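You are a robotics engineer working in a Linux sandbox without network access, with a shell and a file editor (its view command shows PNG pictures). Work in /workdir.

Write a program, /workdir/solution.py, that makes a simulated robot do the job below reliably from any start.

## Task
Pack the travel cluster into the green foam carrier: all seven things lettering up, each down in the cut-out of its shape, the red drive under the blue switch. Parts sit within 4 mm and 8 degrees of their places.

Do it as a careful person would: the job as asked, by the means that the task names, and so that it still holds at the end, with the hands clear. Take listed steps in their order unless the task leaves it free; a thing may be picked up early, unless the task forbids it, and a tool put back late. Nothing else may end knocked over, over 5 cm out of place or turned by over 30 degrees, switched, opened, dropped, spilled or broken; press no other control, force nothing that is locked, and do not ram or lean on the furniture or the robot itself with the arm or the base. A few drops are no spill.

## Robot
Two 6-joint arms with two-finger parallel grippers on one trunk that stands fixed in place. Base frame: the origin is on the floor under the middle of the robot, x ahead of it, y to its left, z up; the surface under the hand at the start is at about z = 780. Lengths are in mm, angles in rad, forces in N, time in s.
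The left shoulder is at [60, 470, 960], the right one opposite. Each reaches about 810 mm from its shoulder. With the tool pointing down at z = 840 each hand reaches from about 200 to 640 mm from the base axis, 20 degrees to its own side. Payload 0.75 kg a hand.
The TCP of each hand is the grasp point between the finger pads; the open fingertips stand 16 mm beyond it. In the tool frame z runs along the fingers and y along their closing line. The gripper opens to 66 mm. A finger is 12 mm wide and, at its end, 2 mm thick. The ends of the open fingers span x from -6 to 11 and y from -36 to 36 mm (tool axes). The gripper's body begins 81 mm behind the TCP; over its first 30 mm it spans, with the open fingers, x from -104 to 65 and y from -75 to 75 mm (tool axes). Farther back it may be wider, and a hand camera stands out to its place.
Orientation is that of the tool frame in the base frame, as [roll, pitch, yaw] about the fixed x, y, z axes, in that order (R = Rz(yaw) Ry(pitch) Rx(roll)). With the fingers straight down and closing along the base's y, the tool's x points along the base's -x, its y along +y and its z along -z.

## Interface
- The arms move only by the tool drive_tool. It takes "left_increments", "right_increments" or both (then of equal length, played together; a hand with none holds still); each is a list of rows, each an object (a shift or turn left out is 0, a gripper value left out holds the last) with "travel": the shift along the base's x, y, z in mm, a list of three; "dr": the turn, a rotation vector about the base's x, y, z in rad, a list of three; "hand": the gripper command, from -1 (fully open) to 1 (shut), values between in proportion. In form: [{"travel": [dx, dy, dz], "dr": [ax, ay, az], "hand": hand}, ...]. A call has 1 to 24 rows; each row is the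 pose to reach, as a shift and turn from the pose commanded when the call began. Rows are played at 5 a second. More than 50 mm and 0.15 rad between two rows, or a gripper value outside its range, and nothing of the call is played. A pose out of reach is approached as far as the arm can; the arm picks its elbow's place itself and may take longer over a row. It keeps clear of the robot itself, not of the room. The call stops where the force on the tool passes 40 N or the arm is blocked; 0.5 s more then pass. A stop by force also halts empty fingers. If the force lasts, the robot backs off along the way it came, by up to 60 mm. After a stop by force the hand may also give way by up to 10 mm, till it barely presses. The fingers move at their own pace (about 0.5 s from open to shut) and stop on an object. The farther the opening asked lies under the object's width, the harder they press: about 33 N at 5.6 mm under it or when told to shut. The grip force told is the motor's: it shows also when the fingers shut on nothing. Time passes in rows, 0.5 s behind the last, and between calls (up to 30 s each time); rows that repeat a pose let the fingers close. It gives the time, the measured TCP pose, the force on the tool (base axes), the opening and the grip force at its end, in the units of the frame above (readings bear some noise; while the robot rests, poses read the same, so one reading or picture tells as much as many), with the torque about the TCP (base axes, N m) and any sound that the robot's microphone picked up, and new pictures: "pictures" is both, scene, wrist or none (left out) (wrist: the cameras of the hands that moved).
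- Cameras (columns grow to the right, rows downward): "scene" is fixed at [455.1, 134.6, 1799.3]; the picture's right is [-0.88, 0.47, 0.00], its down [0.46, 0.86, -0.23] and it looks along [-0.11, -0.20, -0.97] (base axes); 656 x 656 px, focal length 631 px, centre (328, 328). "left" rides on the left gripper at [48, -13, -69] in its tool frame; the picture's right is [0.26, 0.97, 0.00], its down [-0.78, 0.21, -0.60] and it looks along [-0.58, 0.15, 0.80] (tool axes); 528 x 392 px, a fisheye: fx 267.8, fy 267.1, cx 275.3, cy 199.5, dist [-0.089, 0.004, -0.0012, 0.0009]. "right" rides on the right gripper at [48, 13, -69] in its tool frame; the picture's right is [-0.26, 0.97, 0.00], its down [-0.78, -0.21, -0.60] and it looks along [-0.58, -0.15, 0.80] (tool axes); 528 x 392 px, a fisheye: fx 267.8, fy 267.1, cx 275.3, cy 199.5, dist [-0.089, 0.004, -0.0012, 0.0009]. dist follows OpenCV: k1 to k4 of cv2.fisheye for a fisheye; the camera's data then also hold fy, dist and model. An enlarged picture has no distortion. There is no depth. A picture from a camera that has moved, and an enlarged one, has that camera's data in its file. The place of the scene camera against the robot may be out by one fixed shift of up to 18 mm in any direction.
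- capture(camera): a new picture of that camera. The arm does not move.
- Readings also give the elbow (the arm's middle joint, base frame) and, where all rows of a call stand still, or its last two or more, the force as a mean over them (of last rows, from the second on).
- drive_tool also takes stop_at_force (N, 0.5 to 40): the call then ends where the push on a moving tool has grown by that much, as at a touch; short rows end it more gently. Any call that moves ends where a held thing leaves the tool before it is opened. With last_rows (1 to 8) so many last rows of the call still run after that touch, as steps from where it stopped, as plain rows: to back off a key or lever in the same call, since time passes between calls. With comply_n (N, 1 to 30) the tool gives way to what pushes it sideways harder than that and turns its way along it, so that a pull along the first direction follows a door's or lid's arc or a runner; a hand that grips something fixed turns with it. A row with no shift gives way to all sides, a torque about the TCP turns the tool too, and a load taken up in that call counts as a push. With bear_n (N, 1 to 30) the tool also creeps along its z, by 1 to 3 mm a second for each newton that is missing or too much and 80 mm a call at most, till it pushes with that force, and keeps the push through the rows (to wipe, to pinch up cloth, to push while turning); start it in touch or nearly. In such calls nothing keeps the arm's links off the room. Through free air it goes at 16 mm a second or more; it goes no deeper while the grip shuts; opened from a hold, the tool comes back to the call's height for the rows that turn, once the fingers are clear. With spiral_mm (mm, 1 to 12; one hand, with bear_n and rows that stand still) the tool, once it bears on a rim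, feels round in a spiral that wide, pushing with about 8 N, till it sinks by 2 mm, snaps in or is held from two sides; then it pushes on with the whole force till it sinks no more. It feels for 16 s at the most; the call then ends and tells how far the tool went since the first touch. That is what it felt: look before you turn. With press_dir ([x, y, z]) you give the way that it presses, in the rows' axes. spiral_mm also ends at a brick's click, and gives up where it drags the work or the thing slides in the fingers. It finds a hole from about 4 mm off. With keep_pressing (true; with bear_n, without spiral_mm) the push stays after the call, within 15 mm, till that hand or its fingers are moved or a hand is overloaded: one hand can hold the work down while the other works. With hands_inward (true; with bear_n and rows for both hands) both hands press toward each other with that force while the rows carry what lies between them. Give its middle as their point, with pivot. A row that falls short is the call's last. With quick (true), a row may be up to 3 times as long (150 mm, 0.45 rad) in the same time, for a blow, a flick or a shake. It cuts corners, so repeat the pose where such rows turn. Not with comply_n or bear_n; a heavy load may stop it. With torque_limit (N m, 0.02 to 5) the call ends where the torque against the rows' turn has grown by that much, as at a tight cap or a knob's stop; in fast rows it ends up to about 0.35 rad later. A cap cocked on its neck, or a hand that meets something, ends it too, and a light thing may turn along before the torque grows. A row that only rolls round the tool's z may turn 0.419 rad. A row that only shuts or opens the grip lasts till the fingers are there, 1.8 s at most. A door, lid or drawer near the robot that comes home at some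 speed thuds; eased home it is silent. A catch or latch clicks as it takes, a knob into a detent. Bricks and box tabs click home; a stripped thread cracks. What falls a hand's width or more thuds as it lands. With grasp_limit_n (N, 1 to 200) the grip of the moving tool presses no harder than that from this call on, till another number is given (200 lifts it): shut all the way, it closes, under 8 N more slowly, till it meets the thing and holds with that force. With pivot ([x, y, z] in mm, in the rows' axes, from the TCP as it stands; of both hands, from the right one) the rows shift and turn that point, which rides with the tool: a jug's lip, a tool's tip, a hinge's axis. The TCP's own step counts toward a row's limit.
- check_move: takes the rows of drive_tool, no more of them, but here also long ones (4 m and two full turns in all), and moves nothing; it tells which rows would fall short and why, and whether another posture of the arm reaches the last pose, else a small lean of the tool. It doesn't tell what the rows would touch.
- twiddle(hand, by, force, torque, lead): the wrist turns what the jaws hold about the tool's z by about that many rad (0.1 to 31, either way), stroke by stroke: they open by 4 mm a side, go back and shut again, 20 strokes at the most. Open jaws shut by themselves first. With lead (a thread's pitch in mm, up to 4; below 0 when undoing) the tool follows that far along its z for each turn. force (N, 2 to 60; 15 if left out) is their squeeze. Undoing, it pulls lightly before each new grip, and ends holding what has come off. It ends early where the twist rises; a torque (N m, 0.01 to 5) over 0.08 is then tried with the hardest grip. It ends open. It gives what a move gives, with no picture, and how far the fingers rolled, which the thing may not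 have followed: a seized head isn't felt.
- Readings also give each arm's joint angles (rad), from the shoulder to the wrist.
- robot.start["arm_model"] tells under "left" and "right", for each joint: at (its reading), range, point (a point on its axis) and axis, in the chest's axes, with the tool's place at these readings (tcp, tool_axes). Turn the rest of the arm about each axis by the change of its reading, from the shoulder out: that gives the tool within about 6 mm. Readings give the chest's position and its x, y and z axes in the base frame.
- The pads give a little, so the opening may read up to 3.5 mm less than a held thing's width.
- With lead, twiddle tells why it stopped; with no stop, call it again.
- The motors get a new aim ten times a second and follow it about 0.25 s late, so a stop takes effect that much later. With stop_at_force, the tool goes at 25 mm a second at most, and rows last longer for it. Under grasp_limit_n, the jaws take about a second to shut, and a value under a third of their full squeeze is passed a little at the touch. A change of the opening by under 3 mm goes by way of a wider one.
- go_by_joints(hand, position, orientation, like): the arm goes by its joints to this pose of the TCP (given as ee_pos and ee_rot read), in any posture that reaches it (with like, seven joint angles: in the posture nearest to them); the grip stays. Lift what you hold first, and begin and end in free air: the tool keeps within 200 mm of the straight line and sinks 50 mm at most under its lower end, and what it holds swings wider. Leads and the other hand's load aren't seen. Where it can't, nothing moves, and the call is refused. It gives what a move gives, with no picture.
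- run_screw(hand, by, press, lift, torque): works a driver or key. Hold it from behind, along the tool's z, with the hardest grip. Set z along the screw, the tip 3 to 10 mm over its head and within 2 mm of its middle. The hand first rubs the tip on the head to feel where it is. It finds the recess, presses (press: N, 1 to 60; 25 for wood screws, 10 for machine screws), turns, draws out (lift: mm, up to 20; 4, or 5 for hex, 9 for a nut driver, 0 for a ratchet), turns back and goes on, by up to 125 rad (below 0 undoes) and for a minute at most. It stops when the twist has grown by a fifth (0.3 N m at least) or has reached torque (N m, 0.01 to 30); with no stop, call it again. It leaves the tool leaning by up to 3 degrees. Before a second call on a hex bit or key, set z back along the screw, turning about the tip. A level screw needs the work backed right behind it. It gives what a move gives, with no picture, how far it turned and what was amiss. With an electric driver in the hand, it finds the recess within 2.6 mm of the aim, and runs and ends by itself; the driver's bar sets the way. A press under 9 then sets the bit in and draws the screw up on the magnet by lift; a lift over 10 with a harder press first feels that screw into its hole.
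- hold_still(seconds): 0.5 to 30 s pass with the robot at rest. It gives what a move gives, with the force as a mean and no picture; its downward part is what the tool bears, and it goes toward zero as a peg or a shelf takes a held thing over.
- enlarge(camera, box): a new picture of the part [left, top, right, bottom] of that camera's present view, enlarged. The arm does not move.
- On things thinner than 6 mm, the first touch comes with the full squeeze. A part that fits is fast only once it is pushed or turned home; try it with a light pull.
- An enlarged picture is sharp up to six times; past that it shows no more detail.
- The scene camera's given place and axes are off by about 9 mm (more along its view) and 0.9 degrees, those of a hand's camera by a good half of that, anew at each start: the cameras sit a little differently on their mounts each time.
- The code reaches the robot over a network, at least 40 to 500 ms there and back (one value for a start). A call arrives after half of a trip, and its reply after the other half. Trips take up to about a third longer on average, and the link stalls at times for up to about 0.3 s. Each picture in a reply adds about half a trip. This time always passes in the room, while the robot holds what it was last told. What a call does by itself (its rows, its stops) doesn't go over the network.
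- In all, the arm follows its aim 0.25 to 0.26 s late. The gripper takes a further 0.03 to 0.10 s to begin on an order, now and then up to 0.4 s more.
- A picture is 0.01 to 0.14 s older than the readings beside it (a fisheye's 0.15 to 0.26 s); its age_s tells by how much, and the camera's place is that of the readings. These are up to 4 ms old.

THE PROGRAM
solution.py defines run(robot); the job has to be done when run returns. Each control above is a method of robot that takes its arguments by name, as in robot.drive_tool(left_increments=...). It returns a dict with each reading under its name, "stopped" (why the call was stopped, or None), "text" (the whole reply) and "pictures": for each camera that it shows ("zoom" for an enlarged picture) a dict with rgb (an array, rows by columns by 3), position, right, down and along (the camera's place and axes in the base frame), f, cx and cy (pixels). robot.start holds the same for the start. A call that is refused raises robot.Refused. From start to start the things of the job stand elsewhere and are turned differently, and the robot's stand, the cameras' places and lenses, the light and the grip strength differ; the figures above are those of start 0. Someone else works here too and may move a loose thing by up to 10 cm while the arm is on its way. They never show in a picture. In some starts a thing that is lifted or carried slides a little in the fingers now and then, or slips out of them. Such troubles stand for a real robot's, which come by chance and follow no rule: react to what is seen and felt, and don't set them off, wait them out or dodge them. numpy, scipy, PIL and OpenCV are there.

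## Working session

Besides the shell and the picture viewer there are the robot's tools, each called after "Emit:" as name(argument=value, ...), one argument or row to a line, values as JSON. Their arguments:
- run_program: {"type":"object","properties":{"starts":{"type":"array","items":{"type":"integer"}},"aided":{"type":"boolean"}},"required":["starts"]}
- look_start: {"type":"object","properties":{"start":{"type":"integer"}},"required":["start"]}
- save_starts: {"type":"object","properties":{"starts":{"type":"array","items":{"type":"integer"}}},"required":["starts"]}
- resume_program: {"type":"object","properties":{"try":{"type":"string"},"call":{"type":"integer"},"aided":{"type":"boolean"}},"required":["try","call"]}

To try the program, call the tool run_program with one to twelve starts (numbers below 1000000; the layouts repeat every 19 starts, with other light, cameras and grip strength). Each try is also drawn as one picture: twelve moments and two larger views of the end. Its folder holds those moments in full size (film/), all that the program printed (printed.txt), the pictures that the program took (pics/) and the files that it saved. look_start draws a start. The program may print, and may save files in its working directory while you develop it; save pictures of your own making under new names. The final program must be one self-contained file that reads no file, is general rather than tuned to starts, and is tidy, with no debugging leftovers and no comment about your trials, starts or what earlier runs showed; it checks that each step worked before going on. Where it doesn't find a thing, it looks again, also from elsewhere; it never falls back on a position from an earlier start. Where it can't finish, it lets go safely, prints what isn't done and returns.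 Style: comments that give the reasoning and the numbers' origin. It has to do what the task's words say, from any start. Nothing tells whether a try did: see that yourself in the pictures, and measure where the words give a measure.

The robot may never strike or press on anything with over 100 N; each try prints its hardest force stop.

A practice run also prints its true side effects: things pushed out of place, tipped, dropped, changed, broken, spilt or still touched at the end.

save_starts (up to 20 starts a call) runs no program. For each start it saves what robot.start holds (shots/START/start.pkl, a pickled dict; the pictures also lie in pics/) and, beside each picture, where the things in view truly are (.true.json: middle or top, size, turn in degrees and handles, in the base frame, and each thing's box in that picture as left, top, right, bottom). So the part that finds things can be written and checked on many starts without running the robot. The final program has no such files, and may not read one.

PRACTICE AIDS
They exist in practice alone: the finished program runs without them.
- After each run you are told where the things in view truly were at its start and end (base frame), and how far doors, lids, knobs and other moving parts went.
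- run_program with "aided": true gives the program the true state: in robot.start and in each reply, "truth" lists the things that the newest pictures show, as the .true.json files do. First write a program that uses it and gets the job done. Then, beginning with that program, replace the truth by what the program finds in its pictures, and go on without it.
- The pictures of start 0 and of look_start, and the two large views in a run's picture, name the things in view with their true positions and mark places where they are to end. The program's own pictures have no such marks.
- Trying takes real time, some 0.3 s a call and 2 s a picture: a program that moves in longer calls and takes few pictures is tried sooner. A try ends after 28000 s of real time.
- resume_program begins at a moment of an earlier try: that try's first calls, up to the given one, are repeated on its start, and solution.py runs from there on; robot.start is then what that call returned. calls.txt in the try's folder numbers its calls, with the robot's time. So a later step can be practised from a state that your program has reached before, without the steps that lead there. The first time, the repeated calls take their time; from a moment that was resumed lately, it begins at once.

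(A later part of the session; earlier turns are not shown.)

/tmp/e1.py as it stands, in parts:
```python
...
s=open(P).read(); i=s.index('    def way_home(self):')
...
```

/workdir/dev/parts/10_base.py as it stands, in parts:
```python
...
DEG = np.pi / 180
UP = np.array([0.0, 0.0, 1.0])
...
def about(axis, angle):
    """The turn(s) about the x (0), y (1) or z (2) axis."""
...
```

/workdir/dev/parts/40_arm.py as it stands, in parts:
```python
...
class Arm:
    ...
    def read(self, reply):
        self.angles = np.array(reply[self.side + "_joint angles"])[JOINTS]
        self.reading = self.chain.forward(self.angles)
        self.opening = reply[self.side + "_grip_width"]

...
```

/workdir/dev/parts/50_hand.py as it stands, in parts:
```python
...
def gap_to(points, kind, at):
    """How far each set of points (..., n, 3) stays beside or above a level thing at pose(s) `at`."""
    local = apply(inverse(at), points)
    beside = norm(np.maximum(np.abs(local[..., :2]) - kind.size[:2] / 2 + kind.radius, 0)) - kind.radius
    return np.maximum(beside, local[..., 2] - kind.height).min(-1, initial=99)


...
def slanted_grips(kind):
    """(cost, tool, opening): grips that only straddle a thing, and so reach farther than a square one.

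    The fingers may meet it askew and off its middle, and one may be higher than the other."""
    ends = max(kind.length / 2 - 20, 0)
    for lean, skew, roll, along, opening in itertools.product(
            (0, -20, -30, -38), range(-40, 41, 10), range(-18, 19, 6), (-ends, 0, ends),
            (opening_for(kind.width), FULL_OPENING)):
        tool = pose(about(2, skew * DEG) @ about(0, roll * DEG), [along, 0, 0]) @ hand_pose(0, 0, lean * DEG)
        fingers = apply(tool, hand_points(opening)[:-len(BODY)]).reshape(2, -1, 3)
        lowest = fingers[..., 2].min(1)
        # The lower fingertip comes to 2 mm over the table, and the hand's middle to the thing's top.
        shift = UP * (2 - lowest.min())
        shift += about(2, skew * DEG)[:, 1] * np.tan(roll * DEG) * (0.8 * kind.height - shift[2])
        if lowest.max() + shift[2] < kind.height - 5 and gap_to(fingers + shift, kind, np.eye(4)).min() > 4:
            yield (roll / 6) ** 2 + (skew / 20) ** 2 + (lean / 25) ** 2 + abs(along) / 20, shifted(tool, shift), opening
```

View /tmp/a.png

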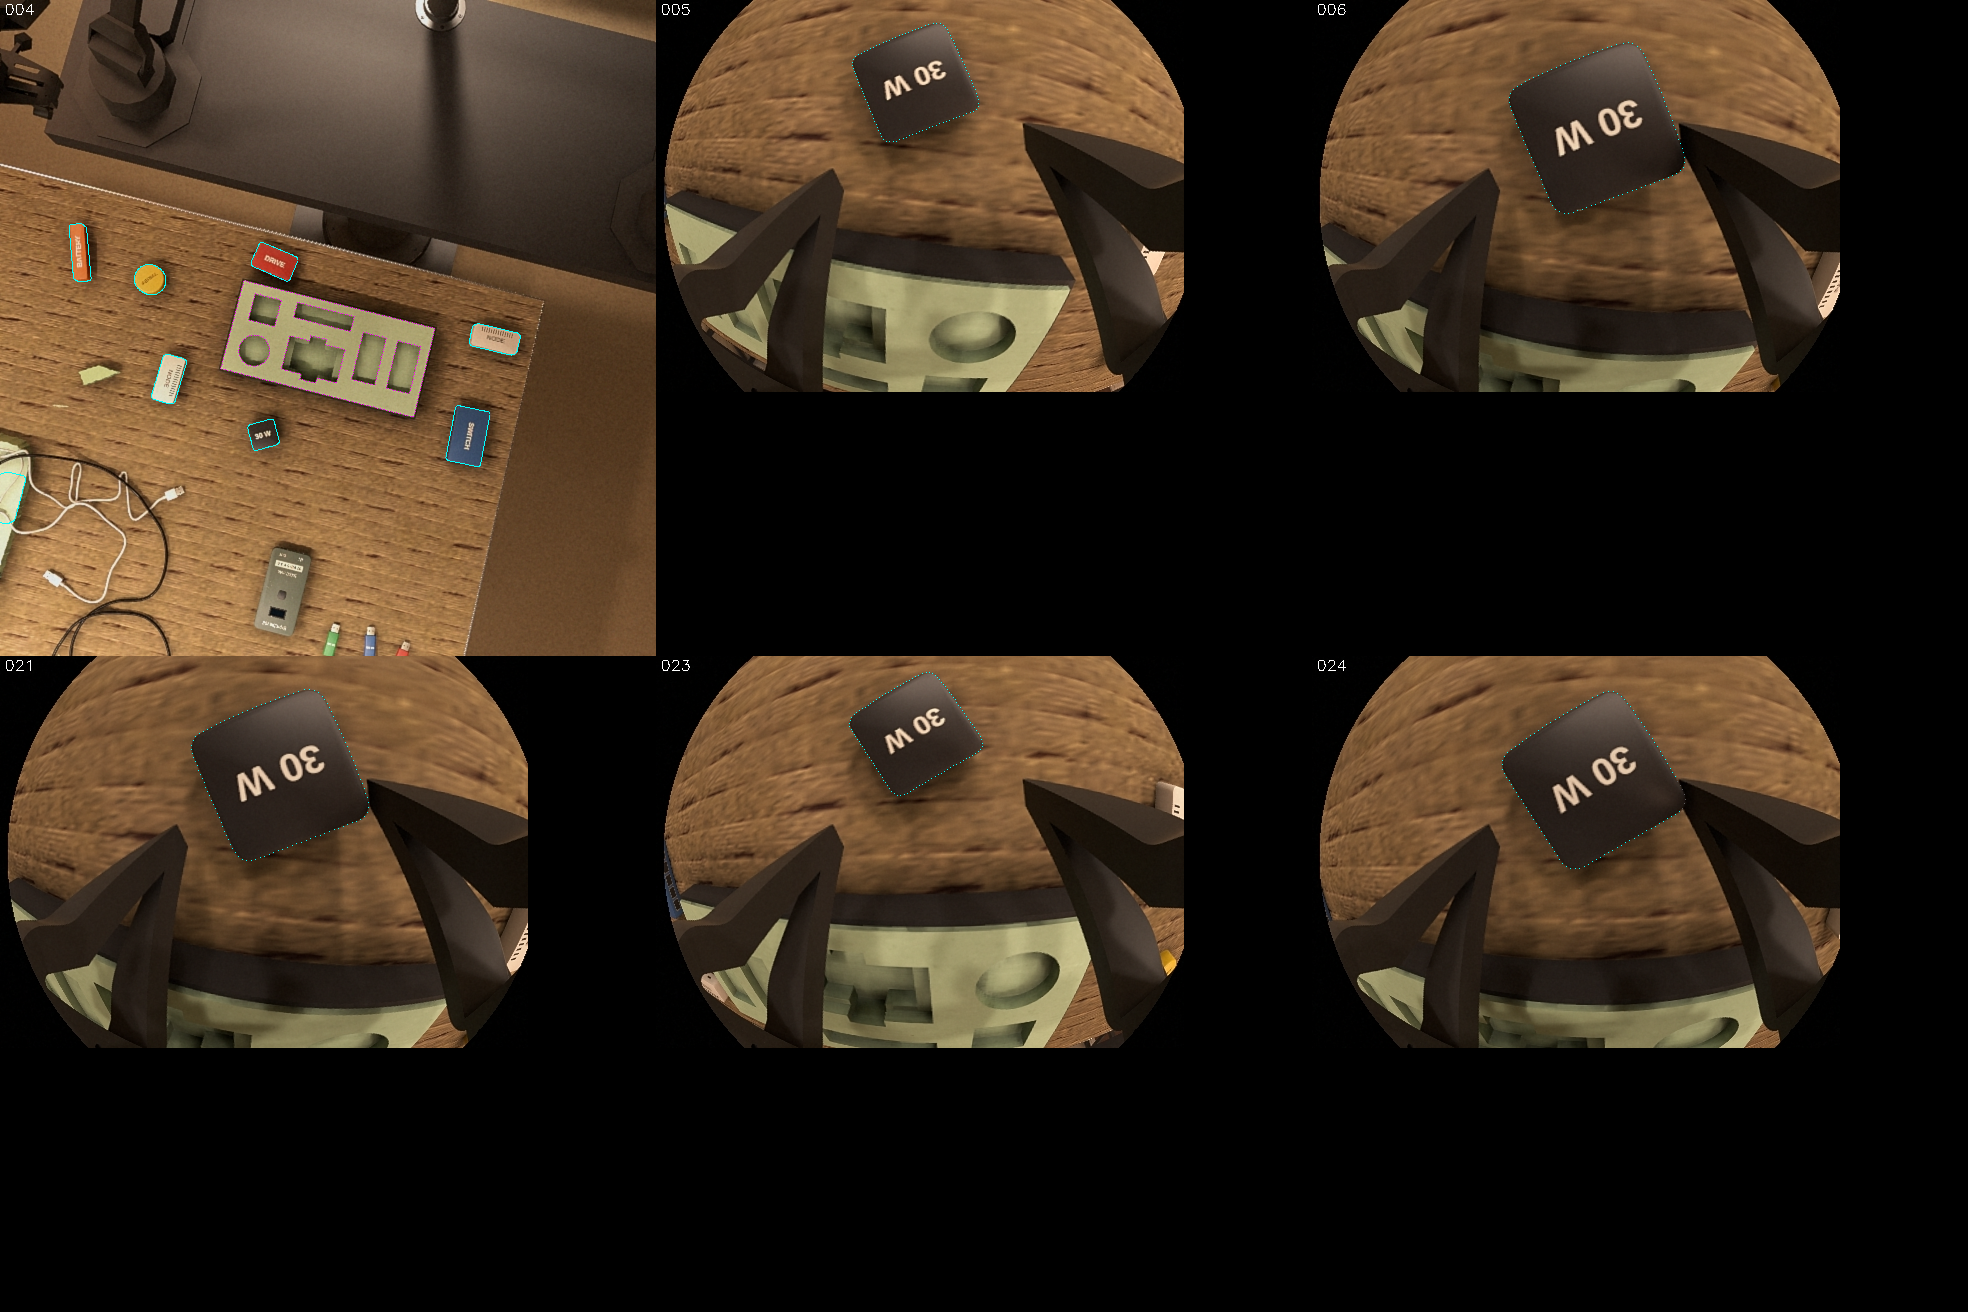

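```bash
cd /workdir/runs; sed -n 176,195p 026_start98/log.txt | cut -c1-220; sed -n 259,280p 026_start98/log.txt | cut -c1-220; echo; for f in 0{1,2}*_start*/log.txt; do grep -HA9 -E "^== drag (black|white|red|blue|orange|yellow)" $f | grep -E "^0.*(==|go )" | cut -c1-170; done | tail -120
```

```text
== pack yellow aerial from [ 372.8 -373.4  780. ] right lean -0 t=298 cpu=29 mem=342
    go right [ 377. -374.  884.] miss [ 5.3  2.4  3.8  0.5 -0.7  0.5] open 65.7 
      #29 W yellow aerial at [ 371.  -370.9  784.1] yaw -10.5 tilt 0.6 moved [-2.1  2.3  4.1 -0.5  0.3 -2.9] q 0.98 131 n1
    go right [ 375.3 -371.3  839.1] miss [-1.4 -0.2 -2.1  0.1 -0.2 -0.1] open 65.7 
      #30 W yellow aerial at [ 370.8 -371.4  785.3] yaw -8.3 tilt 0.2 moved [-0.3 -0.7  1.2  0.1  0.2 -0.7] q 1.00 133 n1
    go right [ 375.  -372.   814.3] miss [ 0.  -0.7  1.2 -0.2 -0.1 -0.1] open 65.7 
    go right [ 375.  -372.1  834.3] miss [ 1.5 -0.   0.8 -0.1  0.1 -0. ] open 47.4 
      #31 W yellow aerial at [ 369.7 -371.6  807.1] yaw -7.1 tilt 0.4 moved [ 0.2  0.6  1.4 -0.  -0.1  0.5] q 0.94 96 n1
  -- insert corner [0 1]
    go right [ 450.2 -158.6  888.8] miss [ 1.5  2.8 11.   0.7 -1.1 -0.2] open 47.4 
      #32 W yellow aerial at [ 448.6 -170.2  853.3] yaw 22.5 tilt 18.8 moved [-0.  -0.2 -0.  -0.6 -0.1 -0.3] q 1.00 102 n1
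      #32 W carrier at [414.2 -46.7 819.7] yaw -91.7 tilt 0.6 moved [ 1.  -0.6  5.7 -0.3  0.6 -1.7] q 0.97 77 n1
   rel [  2.8  -3.4  35.1 -19.4   0.6   1.8] gap [26.2  6.1] depth -26.8 held [4.1 0.  3.4] err [-3.4  0.1  0.1] 1.6
    go right [ 446.7 -161.2  855.8] miss [-2.7 -0.  -0.9 -0.1  0.3 -0.4] open 47.4 
      #33 W carrier at [414.8 -47.8 813.5] yaw -91.9 tilt 0.2 moved [ 0.5  0.3 -0.5 -0.  -0.2 -0.2] q 0.99 69 n1
   rel [  2.6  -2.6  17.3 -17.8  -0.5   0.6] gap [26.2  5. ] depth -9.6 held [4.1 0.  3.4] err [-3.3  0.   0.1] 1.8
    go right [ 446.6 -161.7  855.8] miss [ 0.3  1.7  0.7  0.3 -0.3  0.5] open 47.4 
    go right [ 446.6 -161.7  855.8] miss [ 0.9 -0.4  0.9  0.1 -0.1  0.2] open 47.4 
    go right [ 446.6 -161.7  841.3] miss [ 0.9 -0.2 -0.7  0.4 -0.4  0. ] open 47.4 T
      #34 W carrier at [415.3 -47.5 814.2] yaw -92.0 tilt 0.0 moved [-0.1  0.4  0.2  0.   0.  -0.1] q 0.95 56 n1
== pack black charger from [ 553.2 -134.9  780. ] right lean 10 t=438 cpu=36 mem=342
    go right [ 544.1 -139.2  889.2] miss [ 3.9  3.9 13.4  1.  -1.2  0.1] open 60.0 
      #51 W black charger at [ 552.1 -137.3  777.6] yaw 24.6 tilt 0.3 moved [-2.1 -1.7 -2.4 -0.2  0.2 -0.6] q 0.98 109 n1
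    go right [ 550.7 -137.8  838.6] miss [ 0.   0.6 -0.1  0.2  0.2 -0.2] open 60.0 
      #52 W black charger at [ 552.3 -137.1  780.4] yaw 24.3 tilt 0.6 moved [ 0.1 -0.   2.8 -0.2  0.6 -0.3] q 0.99 110 n1
    go right [ 555.2 -135.7  815.7] miss [ 2.5  1.2  3.8 -0.  -0.4  0.2] open 60.0 
    go right [ 555.2 -135.7  815.7] miss [-1.1  0.4 -0.2  0.   0.1  0.3] open 60.0 
    go right [ 556.7 -135.7  838.6] miss [-1.6 -1.3  0.5  0.  -0.1 -0.1] open 43.2 
      #53 W black charger at [ 554.2 -136.2  802.7] yaw 24.4 tilt 0.3 moved [-0.9 -0.7 -0.4  0.  -0.3  0. ] q 0.98 115 n1
  -- insert corner [ 1 -1]
    go right [ 385.9 -170.4  897.8] miss [-0.2 -0.2 -4.9  0.9  0.6  0.6] open 43.2 
      #54 W carrier at [417.5 -48.4 814.6] yaw -92.1 tilt 0.3 moved [ 1.9  3.4  0.6  0.1 -0.2 -2.2] q 0.99 368 n1
   rel [-1.2  2.6 53.1  9.6 10.1  1.5] gap [2.5 5. ] depth -45.6 held [ 6.2 -0.   7. ] err [-3.1  0.3  0.1] -1.9
    go right [ 384.5 -170.8  864.8] miss [-0.6  0.2 -6.8 -0.2  0.5 -0. ] open 43.2 
      #55 W carrier at [418.3 -49.1 813.7] yaw -92.4 tilt 0.2 moved [ 1.   1.  -0.3  0.  -0.2 -0.3] q 1.00 325 n1
   rel [-3.   3.  23.1 10.7 10.1  0.3] gap [4.8 5. ] depth -15.2 held [ 6.2 -0.   7. ] err [-3.   0.2  0.1] -1.9
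    go right [ 384.8 -171.5  864.8] miss [-0.3  0.1  0.6 -0.1  0.   0.1] open 43.2 
    go right [ 384.8 -171.5  850.3] miss [-0.2  0.3 -0.8 -0.2  0.   0.1] open 43.2 T
      #56 W carrier at [420.1 -49.2 814.9] yaw -92.5 tilt 0.4 moved [ 0.2  1.9  0.9  0.4  0.  -0.2] q 0.99 268 n1
   rel [-3.5  2.7  2.8 10.7 10.7  0. ] gap [5.4 4.6] depth 5.3 held [ 6.2 -0.   7. ] err [-2.7  0.6  0.1] -2.5
    go right [ 393.1 -171.9  850.3] miss [ 4.1  0.9  1.7 -0.1 -0.7 -0.1] open 43.2 T
      #57 W carrier at [419.6 -48.6 813.8] yaw -92.5 tilt 0.1 moved [-0.5 -0.3 -0.2 -0.1  0.  -0. ] q 1.00 265 n1

018_start51/log.txt-    go left [543.6 182.  799.6] miss [-1.7  2.2 -7.5  0.5  0.4 -0. ] open 39.2 T
018_start51/log.txt-    go left [536.7 207.6 842. ] miss [-2.5  3.2 -8.8  0.4  0.3  0. ] open 66.0 
019_start70/log.txt:== drag white node [-75.2  93.5   0. ] left lean -38 t=34 cpu=4 mem=154
019_start70/log.txt-    go left [607.4 137.7 858.7] miss [ 3.2 -1.6 13.9 -1.1 -1.6 -0.1] open 54.0 
019_start70/log.txt-    go left [614.9  97.4 820. ] miss [ 2.1 -0.8  4.  -0.5 -0.6 -0. ] open 54.0 
019_start70/log.txt-    go left [613.1 103.4 820. ] miss [-1.1 -0.4 -1.8 -0.1  0.6  0.3] open 54.0 
019_start70/log.txt-    go left [617.9  87.6 800. ] miss [ 0.1 -3.1  1.6  0.  -0.2 -0.2] open 54.0 
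019_start70/log.txt-    go left [542.8 182.8 799.6] miss [-2.7  4.3 -7.3  0.3  0.6  0.1] open 37.2 T
019_start70/log.txt-    go left [536.7 206.5 842.7] miss [-4.   3.1 -9.6  0.6  0.6 -0.2] open 66.0 
019_start70/log.txt-    go left [ 224.2  517.1 1116. ] miss [ -1.7   3.5 -10.1   1.   -1.5   0.3] open 66.0 
020_start74/log.txt:== drag white node [-107.7   52.9    0. ] right lean -30 t=38 cpu=3 mem=154
020_start74/log.txt-    go right [ 615.1 -159.   866.8] miss [ 4.6  2.  17.4  1.7 -1.7  0.1] open 65.9 
020_start74/log.txt-    go right [ 620.5 -135.8  824.3] miss [ 0.8 -0.5 -1.1 -0.1 -0.5  0. ] open 65.9 
020_start74/log.txt-    go right [ 626.5 -122.8  802.5] miss [ 1.8 -0.5  1.7  0.4  0.1 -0.4] open 65.9 
020_start74/log.txt-    go right [518.9 -68.2 802.9] miss [-1.8 -1.3 -4.4 -0.2  0.8  0. ] open 39.8 T
020_start74/log.txt-    go right [520.5 -67.  807.2] miss [-0.4 -0.1 -0.2 -0.   0.1  0. ] open 39.8 
020_start74/log.txt-    go right [511.  -90.  845.5] miss [-4.  -0.7 -5.2 -0.4  0.9  0. ] open 65.5 
020_start74/log.txt-    go right [ 224.2 -516.9 1115.9] miss [ -2.7  -1.7 -12.3  -1.5  -1.5  -0.3] open 65.5 
021_start79/log.txt:== drag black charger [-26.2 -30.3   0. ] right lean -20 t=39 cpu=5 mem=178
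021_start79/log.txt-    go right [ 544.8 -130.1  868.2] miss [ 6.1  3.4 14.6  1.  -2.5 -0.3] open 60.0 
021_start79/log.txt-    go right [ 566.3 -127.1  821. ] miss [-0.8  1.6  0.3  0.1  0.1 -0.1] open 60.0 
021_start79/log.txt-    go right [ 575.  -124.3  797. ] miss [-1.8 -0.1  0.6  0.1  0.  -0.1] open 60.0 
021_start79/log.txt-    go right [ 551.  -154.9  795.3] miss [-0.6 -0.  -1.2  0.  -0.1  0.6] open 45.8 T
021_start79/log.txt-    go right [ 551.6 -154.8  796.5] miss [ 0.7  0.5  0.7  0.1 -0.1  0. ] open 45.8 
021_start79/log.txt-    go right [ 536.5 -159.8  839.2] miss [-1.6 -1.3 -2.3 -0.3  0.1  0.4] open 65.8 
021_start79/log.txt-    go right [ 224.1 -517.  1115.9] miss [ -3.1  -2.2 -12.5   0.3  -2.2   0.1] open 65.8 
022_start89/log.txt:== drag white node [-40.2  91.6   0. ] left lean -38 t=41 cpu=4 mem=184
022_start89/log.txt-    go left [594.3 131.3 856.7] miss [ 3.2 -5.  11.8 -1.5 -2.1  0.1] open 54.0 
022_start89/log.txt-    go left [608.3 103.1 817.6] miss [ 2.2  0.6  2.7 -0.  -0.3  0.3] open 54.0 
022_start89/log.txt-    go left [613.9  87.9 797.2] miss [-1.8 -0.2 -1.2  0.1  0.3 -0.4] open 54.0 
022_start89/log.txt-    go left [576.4 179.5 797.7] miss [-1.4  2.7 -2.8  0.4  0.4  0.1] open 39.7 T
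022_start89/log.txt-    go left [577.7 176.9 800.5] miss [-0.5 -0.4  0.2  0.  -0.  -0.4] open 39.7 
022_start89/log.txt-    go left [564.  201.5 836.4] miss [-2.3  3.9 -4.7  0.4  0.7 -0.1] open 65.7 
022_start89/log.txt-    go left [ 224.2  517.1 1116. ] miss [ -2.3   1.  -11.5   0.9  -2.1   0.8] open 65.7 
022_start93/log.txt:== drag white node [-90.   79.4   0. ] right lean -30 t=36 cpu=4 mem=177
022_start93/log.txt-    go right [ 614.  -163.2  866.3] miss [ 3.4  2.2 15.6  1.5 -1.8  0. ] open 66.0 
022_start93/log.txt-    go right [ 621.1 -135.5  824.5] miss [ 1.8 -0.5  3.1  0.1 -0.1  0.1] open 66.0 
022_start93/log.txt-    go right [ 626.7 -122.9  802.5] miss [ 1.7  2.2  0.9 -0.  -0.1  0.2] open 66.0 
022_start93/log.txt-    go right [537.  -44.9 803.1] miss [-2.4  0.  -0.7  0.3  0.3 -0.2] open 39.4 T
022_start93/log.txt-    go right [539.3 -44.8 803.8] miss [-1.1 -0.  -1.8 -0.   0.2  0.2] open 39.4 
022_start93/log.txt-    go right [531.3 -67.4 843.5] miss [-4.4 -1.  -4.2 -0.3  0.4 -0.2] open 66.0 
022_start93/log.txt-    go right [ 224.1 -517.  1115.9] miss [ -3.   -0.6 -14.4  -1.1  -1.4  -0. ] open 66.0 
022_start93/log.txt:== drag white node [-70.1 -38.5   0. ] right lean -30 t=72 cpu=7 mem=177
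022_start93/log.txt-    go right [536.6 -78.2 863.2] miss [ 5.3  6.  17.7  2.2 -1.6  0. ] open 54.0 
022_start93/log.txt-    go right [538.9 -49.9 820.7] miss [ 3.  -0.8  3.1  0.1 -0.7 -0.2] open 54.0 
022_start93/log.txt-    go right [538.5 -49.6 820.7] miss [-2.  -0.9  0.1 -0.1  0.4  0.2] open 54.0 
022_start93/log.txt-    go right [541.  -36.6 798.3] miss [ 1.8  0.9 -0.6 -0.1  0.1  0.2] open 54.0 
022_start93/log.txt-    go right [469.9 -75.  799. ] miss [-3.6 -1.4 -3.3 -0.4  0.2  0. ] open 39.5 T
022_start93/log.txt-    go right [473.5 -73.7 802.3] miss [ 0.2 -0.3 -1.6  0.  -0.1 -0.1] open 39.5 
022_start93/log.txt-    go right [469.  -95.7 842.7] miss [-5.6 -2.7 -5.2 -0.2  0.7 -0.1] open 66.0 
024_start10/log.txt:== drag white node [   0. -100.    0.] right lean -30 t=219 cpu=17 mem=184
024_start10/log.txt-    go right [484.6 -18.8 864.5] miss [ 4.   3.  14.   1.6 -2.  -0.5] open 65.9 
024_start10/log.txt-    go right [515.4  -9.9 825.2] miss [0.6 1.1 2.2 0.2 0.2 0.2] open 65.9 
024_start10/log.txt-    go right [526.7  -4.4 802.6] miss [-1.5  0.4  0.2  0.3  0.3 -0.3] open 65.9 
024_start10/log.txt-    go right [ 529.3 -104.2  802.9] miss [-1.7 -1.2 -3.3 -0.9 -0.3  0.5] open 41.9 T
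024_start10/log.txt-    go right [ 531.  -103.2  806.1] miss [ 1.9 -1.1  0.  -0.3 -0.5 -0.2] open 41.9 
024_start22/log.txt:== drag black charger [-26.1 -30.3   0. ] right lean -20 t=194 cpu=15 mem=179
024_start22/log.txt-    go right [ 544.1 -128.9  867.9] miss [ 4.2  4.3 15.8  1.  -2.1 -0.1] open 65.9 
024_start22/log.txt-    go right [ 565.2 -125.4  821.1] miss [ 0.8 -0.1  0.9  0.  -0.3  0. ] open 65.9 
024_start22/log.txt-    go right [ 574.7 -124.   798. ] miss [ 1.1  0.2  0.   0.  -0.1  0.1] open 65.9 
024_start22/log.txt-    go right [ 548.8 -154.7  798.8] miss [-2.1 -1.7 -2.  -0.2  0.3 -0.1] open 45.4 T
024_start22/log.txt-    go right [ 550.8 -153.1  800.7] miss [ 0.4  0.3  0.6  0.  -0.   0. ] open 45.4 
024_start6/log.txt:== drag orange battery [-36.7  15.8   0. ] right lean -38 t=237 cpu=15 mem=181
024_start6/log.txt-    go right [471.7   5.6 854.3] miss [ 3.3  4.3 13.4  1.6 -1.1 -0.5] open 40.0 
024_start6/log.txt-    go right [464.  -25.3 873.1] miss [-3.2 -0.7 -1.4 -0.1 -0.1  0.6] open 48.1 
024_start6/log.txt-    go right [ 224.1 -516.9 1116. ] miss [ -0.1  -2.5 -10.3  -0.6  -1.8  -1. ] open 66.1 
024_start6/log.txt:== drag orange battery [18.5 35.5  0. ] left lean -0 t=732 cpu=46 mem=208
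024_start6/log.txt-    go left [481.5  88.5 873. ] miss [ -3.2   6.  -18.2   0.3   1.6   0.2] open 39.8 
024_start6/log.txt-    go left [483.   82.  936.4] miss [ 5.7 -6.9 31.2 -2.4 -3.1  0.1] open 47.5 
024_start6/log.txt-    go left [ 224.3  517.1 1116. ] miss [-2.   0.3  0.9  0.9 -1.3 -0.2] open 65.5 
026_start98/log.txt:== drag black charger [-26.2 -30.2   0. ] right lean -20 t=40 cpu=4 mem=183
026_start98/log.txt-    go right [ 549.3 -128.3  867.9] miss [ 3.   5.6 14.7  1.2 -2.1  0.1] open 66.0 
026_start98/log.txt-    go right [ 564.2 -122.   820.4] miss [ 1.2 -2.2  1.3  0.3 -0.2 -0.2] open 66.0 
026_start98/log.txt-    go right [ 564.7 -122.2  820.3] miss [-0.5 -2.2 -2.7 -0.1  0.5 -0.3] open 66.0 
026_start98/log.txt-    go right [ 573.2 -119.4  795.8] miss [ 0.8 -1.  -7.1 -0.2  0.7 -1.1] open 65.7 
026_start98/log.txt-    go right [ 573.2 -119.4  795.8] miss [-0.9 -3.1 -5.8 -0.1  0.6 -1. ] open 65.4 T
026_start98/log.txt-    go right [ 559.  -121.5  843.7] miss [-2.9 -1.4  5.9 -0.2 -0.3  0.7] open 66.0 
026_start98/log.txt:== drag black charger [-26.2 -30.2   0. ] right lean -20 t=82 cpu=8 mem=183
026_start98/log.txt-    go right [ 549.3 -128.3  867.9] miss [ 7.2  3.9 16.9  1.7 -2.7  0.3] open 60.0 
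026_start98/log.txt-    go right [ 563.9 -121.9  819.8] miss [-1.6  0.2 -1.6 -0.6  0.3 -0.3] open 60.0 
026_start98/log.txt-    go right [ 573.8 -120.1  795.8] miss [-0.4  0.3 -6.2  0.1  0.3 -0.2] open 59.7 
026_start98/log.txt-    go right [ 573.8 -120.1  795.8] miss [-1.9 -0.7 -6.9  0.2  0.4 -0.4] open 59.4 T
026_start98/log.txt-    go right [ 562.1 -125.9  843.7] miss [-2.7  2.3  4.9  0.  -0.2  0.7] open 66.0 
026_start98/log.txt-    go right [ 224.1 -517.  1116.1] miss [ -2.4  -3.9 -13.1   0.4  -2.2   0.3] open 66.0 
026_start98/log.txt:== drag black charger [-26.2 -30.2   0. ] right lean -20 t=116 cpu=10 mem=183
026_start98/log.txt-    go right [ 550.9 -127.4  867.9] miss [ 5.3  5.4 15.   1.5 -2.5  0.3] open 60.0 
026_start98/log.txt-    go right [ 565.9 -121.3  819.7] miss [ 0.2 -1.  -0.5 -0.   0.1 -0.1] open 60.0 
026_start98/log.txt-    go right [ 575.5 -117.3  796.3] miss [ 1.1 -3.3 -5.7 -0.2  0.6 -1.2] open 59.7 
026_start98/log.txt-    go right [ 575.5 -117.3  796.3] miss [ 0.8 -3.9 -5.4 -0.   0.2 -1.1] open 59.7 T
026_start98/log.txt-    go right [ 561.3 -120.1  844. ] miss [-3.3  0.8  4.8 -0.3 -0.1  0.8] open 65.7 
026_start98/log.txt-    go right [ 224.1 -517.  1116.1] miss [ -3.1  -3.7 -13.3   0.5  -2.4   0.5] open 65.7 
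026_start98/log.txt:== drag black charger [-26.1 -30.3   0. ] right lean -20 t=150 cpu=13 mem=183
026_start98/log.txt-    go right [ 551.2 -123.9  867.9] miss [ 6.   4.6 13.   1.3 -2.5 -0. ] open 65.7 
026_start98/log.txt-    go right [ 566.  -117.6  819.1] miss [ 1.1  0.1  2.4  0.3 -0.2 -0.3] open 65.7 
026_start98/log.txt-    go right [ 575.7 -116.3  796.3] miss [ 1.  -1.9 -5.5  0.1  0.3 -0.8] open 65.4 
026_start98/log.txt-    go right [ 575.7 -116.3  796.3] miss [-1.5 -3.3 -5.7 -0.5  0.7 -0.7] open 65.4 T
026_start98/log.txt-    go right [ 562.2 -118.4  844.6] miss [-3.8  0.4  3.5 -0.4  0.1  0.8] open 65.7 
026_start98/log.txt-    go right [ 224.1 -517.  1116.1] miss [ -2.1  -3.4 -13.4   0.5  -2.3   0.2] open 65.7 
026_start98/log.txt:== drag black charger [-26.1 -30.3   0. ] right lean -20 t=181 cpu=16 mem=183
026_start98/log.txt-    go right [ 547.8 -126.   867.9] miss [ 5.4  4.9 13.3  1.4 -2.1  0.2] open 59.7 
026_start98/log.txt-    go right [ 562.7 -119.9  819. ] miss [ 1.1  1.2  3.4 -0.1 -0.4 -0. ] open 59.7 
026_start98/log.txt-    go right [ 572.2 -117.9  796. ] miss [-0.6 -0.6 -5.7 -0.   0.2 -0.7] open 59.4 
026_start98/log.txt-    go right [ 572.2 -117.9  796. ] miss [-2.4 -1.8 -5.8 -0.1  0.7 -0.7] open 59.1 T
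026_start98/log.txt-    go right [ 560.7 -122.9  844.4] miss [-3.6 -1.3  2.6 -0.2 -0.1  0.5] open 66.0 
026_start98/log.txt-    go right [ 224.1 -517.  1116.1] miss [ -1.3  -2.5 -13.1   0.3  -2.4   0.3] open 66.0 
026_start98/log.txt:== drag black charger [-26.1 -30.3   0. ] right lean -20 t=214 cpu=19 mem=183
026_start98/log.txt-    go right [ 547.8 -125.9  867.9] miss [ 4.5  4.  14.6  1.3 -2.3  0.5] open 66.0 
026_start98/log.txt-    go right [ 562.7 -119.7  819.1] miss [ 1.6 -0.9  0.6  0.  -0.3  0. ] open 66.0 
026_start98/log.txt-    go right [ 564.1 -120.7  820.3] miss [0.1 0.3 0.6 0.1 0.  0. ] open 66.0 
026_start98/log.txt-    go right [ 572.5 -117.9  795.8] miss [-0.7 -0.9 -6.  -0.4  0.4 -0.8] open 65.7 
026_start98/log.txt-    go right [ 572.5 -117.9  795.8] miss [-1.2 -1.5 -5.7  0.   0.5 -0.9] open 65.4 T
026_start98/log.txt-    go right [ 559.  -121.3  844.2] miss [-2.6 -0.4  3.9 -0.3  0.1  0.4] open 66.0 
026_start98/log.txt:== drag black charger [-33.  -22.5   0. ] right lean -20 t=243 cpu=22 mem=183
026_start98/log.txt-    go right [ 548.  -119.1  867.9] miss [ 4.6  5.5 15.6  1.3 -2.1  0.4] open 66.0 
026_start98/log.txt-    go right [ 564.  -116.1  818.3] miss [ 1.3 -1.1 -1.1 -0.  -0.6 -0.3] open 66.0 
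026_start98/log.txt-    go right [ 564.9 -120.5  826.4] miss [-1.4 -1.9 -1.8 -0.1  0.6 -0.3] open 66.0 
026_start98/log.txt-    go right [ 573.8 -119.4  801.9] miss [ 0.2  0.6  0.3  0.1  0.2 -0.1] open 66.0 
026_start98/log.txt-    go right [ 541.  -141.5  801.7] miss [-2.2  0.5 -0.6 -0.2  0.1  0.3] open 48.6 T
026_start98/log.txt-    go right [ 543.1 -142.   802.4] miss [ 0.4  0.3  0.6  0.  -0.  -0. ] open 48.6 
026_start98/log.txt-    go right [ 527.6 -144.   845.2] miss [-2.5 -0.5 -2.3 -0.4  0.2  0.1] open 65.7 
```

```bash
cd /workdir/dev; cat ed.py; python3 - <<'E'
import re
p='parts/50_hand.py'; s=open(p).read()
old=s[s.index("        # The lower fingertip comes to 2 mm over the table"):s.index("            yield (roll / 6)")]
new='''        # A thing's seen height may be 6 mm out, so the fingertips come about midway between the table and
        # its top, at least 2 mm and 5 mm off them. The hand's middle line meets it near its top.
        shift = UP * (kind.height - 3 - lowest.sum()) / 2
        shift += about(2, skew * DEG)[:, 1] * np.tan(roll * DEG) * (0.8 * kind.height - shift[2])
        if np.ptp(lowest) < kind.height - 7 and gap_to(fingers + shift, kind, np.eye(4)).min() > 4:
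'''
open(p,'w').write(s.replace(old,new))
E
./mk.sh harness.py; cat e_plan.py; time python3 e_plan.py "range(0,19)" 2>&1 | tail -40
```

```text
def sub(f,a,b,n=1):
    s=open(f).read(); assert s.count(a)>=1,(f,a); open(f,'w').write(s.replace(a,b) if n==0 else s.replace(a,b,n))
def cut(f,a,b,new):
    s=open(f).read(); i=s.index(a); j=s.index(b,i); open(f,'w').write(s[:i]+new+s[j:])
B,T,V,A,H,P,J=['parts/'+n+'.py' for n in ('10_base','20_things','30_vision','40_arm','50_hand','60_plan','70_job')]
2010 ../solution.py
exec(open('/workdir/dev/load.py').read())
NEAR={4:293,11:293,12:340,14:293,17:293}
EDGES={}
for k in range(19):
    p=start(k)['pictures']['scene']; E=find_table(View(p,camera_pose(p))); EDGES[k]=np.array([[0,1,E[0,2]+E[0,0]*520],[0,-1,-560],[-1,0,NEAR.get(k,243)]])
class FA(Arm):
    def __init__(s,r,side,rng,err):
        s.side=side; s.chain=Chain(r['arm_model'][side],pose(np.transpose(r["chest axes"]), r["chest position"]))
        s.turn_error=rng.normal(size=3)*err*DEG; s.height_error=0
def sim(s,seed=0,err=0,jit=0,verbose=True):
    rng=np.random.default_rng(seed); r=start(s); T=truth(s%19); L=Layout(); cl=[]
    for t in T:
        if 'yaw' not in t: continue
        at=level(*t['centre'][:2],TABLE,t['yaw']*DEG)
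        if 'carrier' in t['name']: L.carrier=raised(at,34)
        else:
            k=[v for k,v in KINDS.items() if k in t['name']]
            if k: L.loose.append(Piece(k[0],at))
            else: cl.append(apply(at,along_edges(rounded_ring(*t['size'][:2],1,0),8)[0]))
    L.clutter=np.vstack(cl+[np.c_[np.full(60,472+EDGES[s%19][2,2]),np.linspace(-900,-500,60)-EDGES[s%19][0,2],np.full(60,TABLE)]]); L.edges=EDGES[s%19]; L.note_start(); home=L.carrier
    if jit:
        i=rng.integers(7); p=L.loose[i]
        for _ in range(100):
            a=rng.uniform(0,6.28); q=shifted(p.pose@level(0,0,0,rng.normal()*.4),rng.uniform(30,100)*np.array([np.cos(a),np.sin(a),0]))
            o=apply(q,footprint(p.kind))
            if L.overhang(o)<20 and min(gap_to(o,*x) for x in L.pieces(but=p))>12 and L.clutter_gap(o)>12: L.loose[i]=Piece(p.kind,q); break
    P=Planner([FA(r,h,rng,err) for h in('left','right')],L); out=[]; t0=time.time(); nd=nr=0
    for n in range(25):
        if len(L.packed)==7: break
        st=P.next_step(); P.drags_in_row=P.drags_in_row+1 if st is not None and st.piece is None else 0
        if st is None: out.append('STUCK '+str([(p.kind.name,p.pose[:2,3].round(),round(yaw_of(p.pose)/DEG),P.pick_costs(p).min().round(),P.pick_costs(p,L.neighbours(p)).min().round()) for p in L.loose])+str(L.carrier[:2,3].round())); break
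        if isinstance(st,Drag) and st.piece:
            L.loose=[p for p in L.loose if p is not st.piece]+[Piece(st.piece.kind,st.goal)]
            out.append(f"PULL{st.grip.arm.side[0]}{difference(st.goal,st.piece.pose)[:2].round()}{(Rotation.from_matrix((st.grip.tool@np.diag([-1,1,-1,1]))[:3,:3]).as_euler('ZXY',degrees=True)).round()}")
        elif isinstance(st,Drag):
            d=difference(st.goal,L.carrier)*U6; out.append(f"DRAG{st.grip.arm.side[0]}({d[0]:.0f},{d[1]:.0f},{d[5]:.0f};{tilt_of(st.grip.tool@np.diag([1,-1,-1,1]))/DEG:.0f})"); nd+=1
            L.carrier=shifted(st.goal@level(0,0,0,rng.normal()*2*DEG*(err>0)),np.r_[rng.normal(size=2)*5*(err>0),0])
        else:
            L.loose=[p for p in L.loose if p is not st.piece]; sn=[LEANS[st.grip.name[2]]/DEG,0]
            o=f"{st.piece.kind.name.split()[1][:2]}:{st.grip.arm.side[0]}{sn[0]:.0f}"+(f"/{sn[1]:.0f}" if sn[1] else '')
            if st.pocket: L.packed.append(st.pocket)
            else: L.loose.append(Piece(st.piece.kind,shifted(st.spot,np.r_[rng.normal(size=2)*4*(err>0),0]))); o+=f">({st.spot[0,3]:.0f},{st.spot[1,3]:.0f})"; P.set_downs[st.piece.kind]+=1; nr+=1
            out.append(o)
    for _ in range(4):
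      if len(L.packed)==7 and L.astray(L.carrier)>0.8:
        st=P.way_home()
        if st is None: out.append(f'NOHOME{(difference(L.home,L.carrier)*U6)[[0,1,5]].round()} home{L.home[:2,3].round()}{yaw_of(L.home)/DEG:.0f}'); break
        else: L.carrier=st.goal; out.append(f'home({L.astray(st.goal):.1f})')
    print(s,'OK ' if len(L.packed)==7 else 'BAD',f'd{nd} r{nr} {time.time()-t0:.0f}s',' '.join(out) if verbose or len(L.packed)<7 else out[-1],flush=True)
if __name__=='__main__':
    a=sys.argv[1:]
    for s in eval(a[0]): sim(s,*[eval(x) for x in a[1:]])
0 OK  d1 r1 7s no:l0 ae:l-20 no:r-26 dr:r0>(306,-32) dr:l0 sw:l0 DRAGl(-20,-140,-30;26) ba:r0 ch:r-10 home(0.0)
1 OK  d1 r2 10s no:l0 ba:l-20 no:r-26 dr:r0>(322,-64) dr:l-10 sw:l0 ae:r-10>(434,-32) ae:l-20 DRAGl(-20,-140,-45;26) ch:r-10 home(0.0)
2 OK  d1 r3 12s no:l0 no:r-20 dr:r0>(306,-32) dr:l0 sw:l0 ba:r0>(322,-64) ba:l-10 ae:r-20>(370,-80) ae:l-20 DRAGl(-20,20,0;0) ch:l-26
3 OK  d1 r1 6s no:l0 ba:r0 ae:r0 DRAGl(-20,0,15;0) dr:r-10 no:r-10 sw:l-26 ch:r-33>(562,-224) ch:r0
4 OK  d1 r3 10s ae:l-10 DRAGl(-120,20,0;10) no:l-10 no:r-20 dr:r0>(338,-96) dr:l-20 sw:l0 ch:r0>(354,-80) ch:l-20 ba:r0>(322,-96) ba:l-20 home(0.0)
5 OK  d1 r1 8s ae:r-10 ba:l-26 DRAGr(-40,-80,-15;10) dr:r0 no:r-10 ch:r10 sw:l-26 no:l0>(290,160) no:r-26 home(0.0)
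6 OK  d0 r2 7s dr:l0 sw:l0 no:l0 ba:l-10 no:l10 ch:r0>(338,-16) ch:l0 ae:r0>(306,-32) ae:l0
7 OK  d1 r1 10s no:l0 dr:r0>(290,-64) DRAGl(-120,-40,-30;10) ch:r0 ba:r0 ae:r-10 dr:l10 sw:l-10 no:r-26 home(0.5)
8 OK  d1 r2 8s ba:r0>(306,-32) ba:l0 DRAGl(-20,20,45;20) ae:r0 no:l-10 ch:r-10 dr:r-26 sw:l-10 no:r0>(290,-112) no:l-20 home(1.2) home(0.7)
9 OK  d1 r2 10s no:r-10 no:l-10 dr:r0>(514,-320) DRAGr(-60,-120,-30;26) ba:r0 ch:r0 dr:r-10 ae:r-20 sw:l0>(290,112) sw:r-20 home(0.0)
10 OK  d1 r1 5s no:l0 ch:r-10 DRAGl(-20,-20,0;0) ae:r-10 ba:r-20 dr:r-26 sw:l0 no:r-20>(290,-112) no:l-20
11 OK  d1 r1 8s no:r-10 no:l-26 DRAGr(-40,-80,-30;20) ba:r0 dr:r-10 ch:r-10 ae:r-26 sw:l0>(354,80) sw:r-20 home(0.0)
12 OK  d1 r3 12s dr:l-26 sw:l-26 ch:r-10>(386,16) ch:l0 ba:r0>(370,-32) DRAGl(-60,20,45;10) ba:l-10 no:l-10 ae:r-33 no:r0>(402,-48) no:l-20 home(0.8)
13 OK  d0 r0 4s PULLl[-41.  91.][20. -6. 38.] ch:r0 no:l-10 ae:r-10 ba:r-10 no:l-20 dr:r-20 sw:l-10
14 OK  d1 r3 12s ba:r0>(514,-368) DRAGl(-100,-140,-15;26) dr:r0 no:r0 ae:r0 ba:r-10 ch:r-20 no:l0>(338,64) no:r10 sw:l0>(338,80) sw:r-20 home(0.0)
15 OK  d1 r0 4s no:l0 ba:r0 ch:r0 ae:r0 DRAGl(-40,-20,15;0) dr:r0 no:r-10 sw:l-26 home(0.0)
16 OK  d3 r3 14s dr:r0>(466,-320) ba:r0>(306,-320) DRAGr(-140,-120,45;10) dr:r0 ba:r0 no:r0 ae:r-10 ch:r-20 DRAGr(0,40,0;0) sw:l-10 DRAGr(0,-20,0;0) no:l0>(290,128) no:r-20 home(0.5)
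17 OK  d1 r4 15s PULLr[-90.  79.][150.  12.  30.] no:l0 DRAGl(-80,100,0;0) dr:l-10 sw:l0 ba:r0>(338,-16) ba:l0 ae:r0>(354,-48) ae:l-10 ch:r0>(370,-80) ch:l-20 no:l-33>(450,64) no:l0 home(0.0)
18 OK  d0 r1 7s no:r0 ba:r0 no:l10 dr:r-10 ch:r-20 ae:r-33 sw:l0>(338,96) sw:r-20
real	2m56.620s
user	2m55.385s
sys	0m4.390s
```

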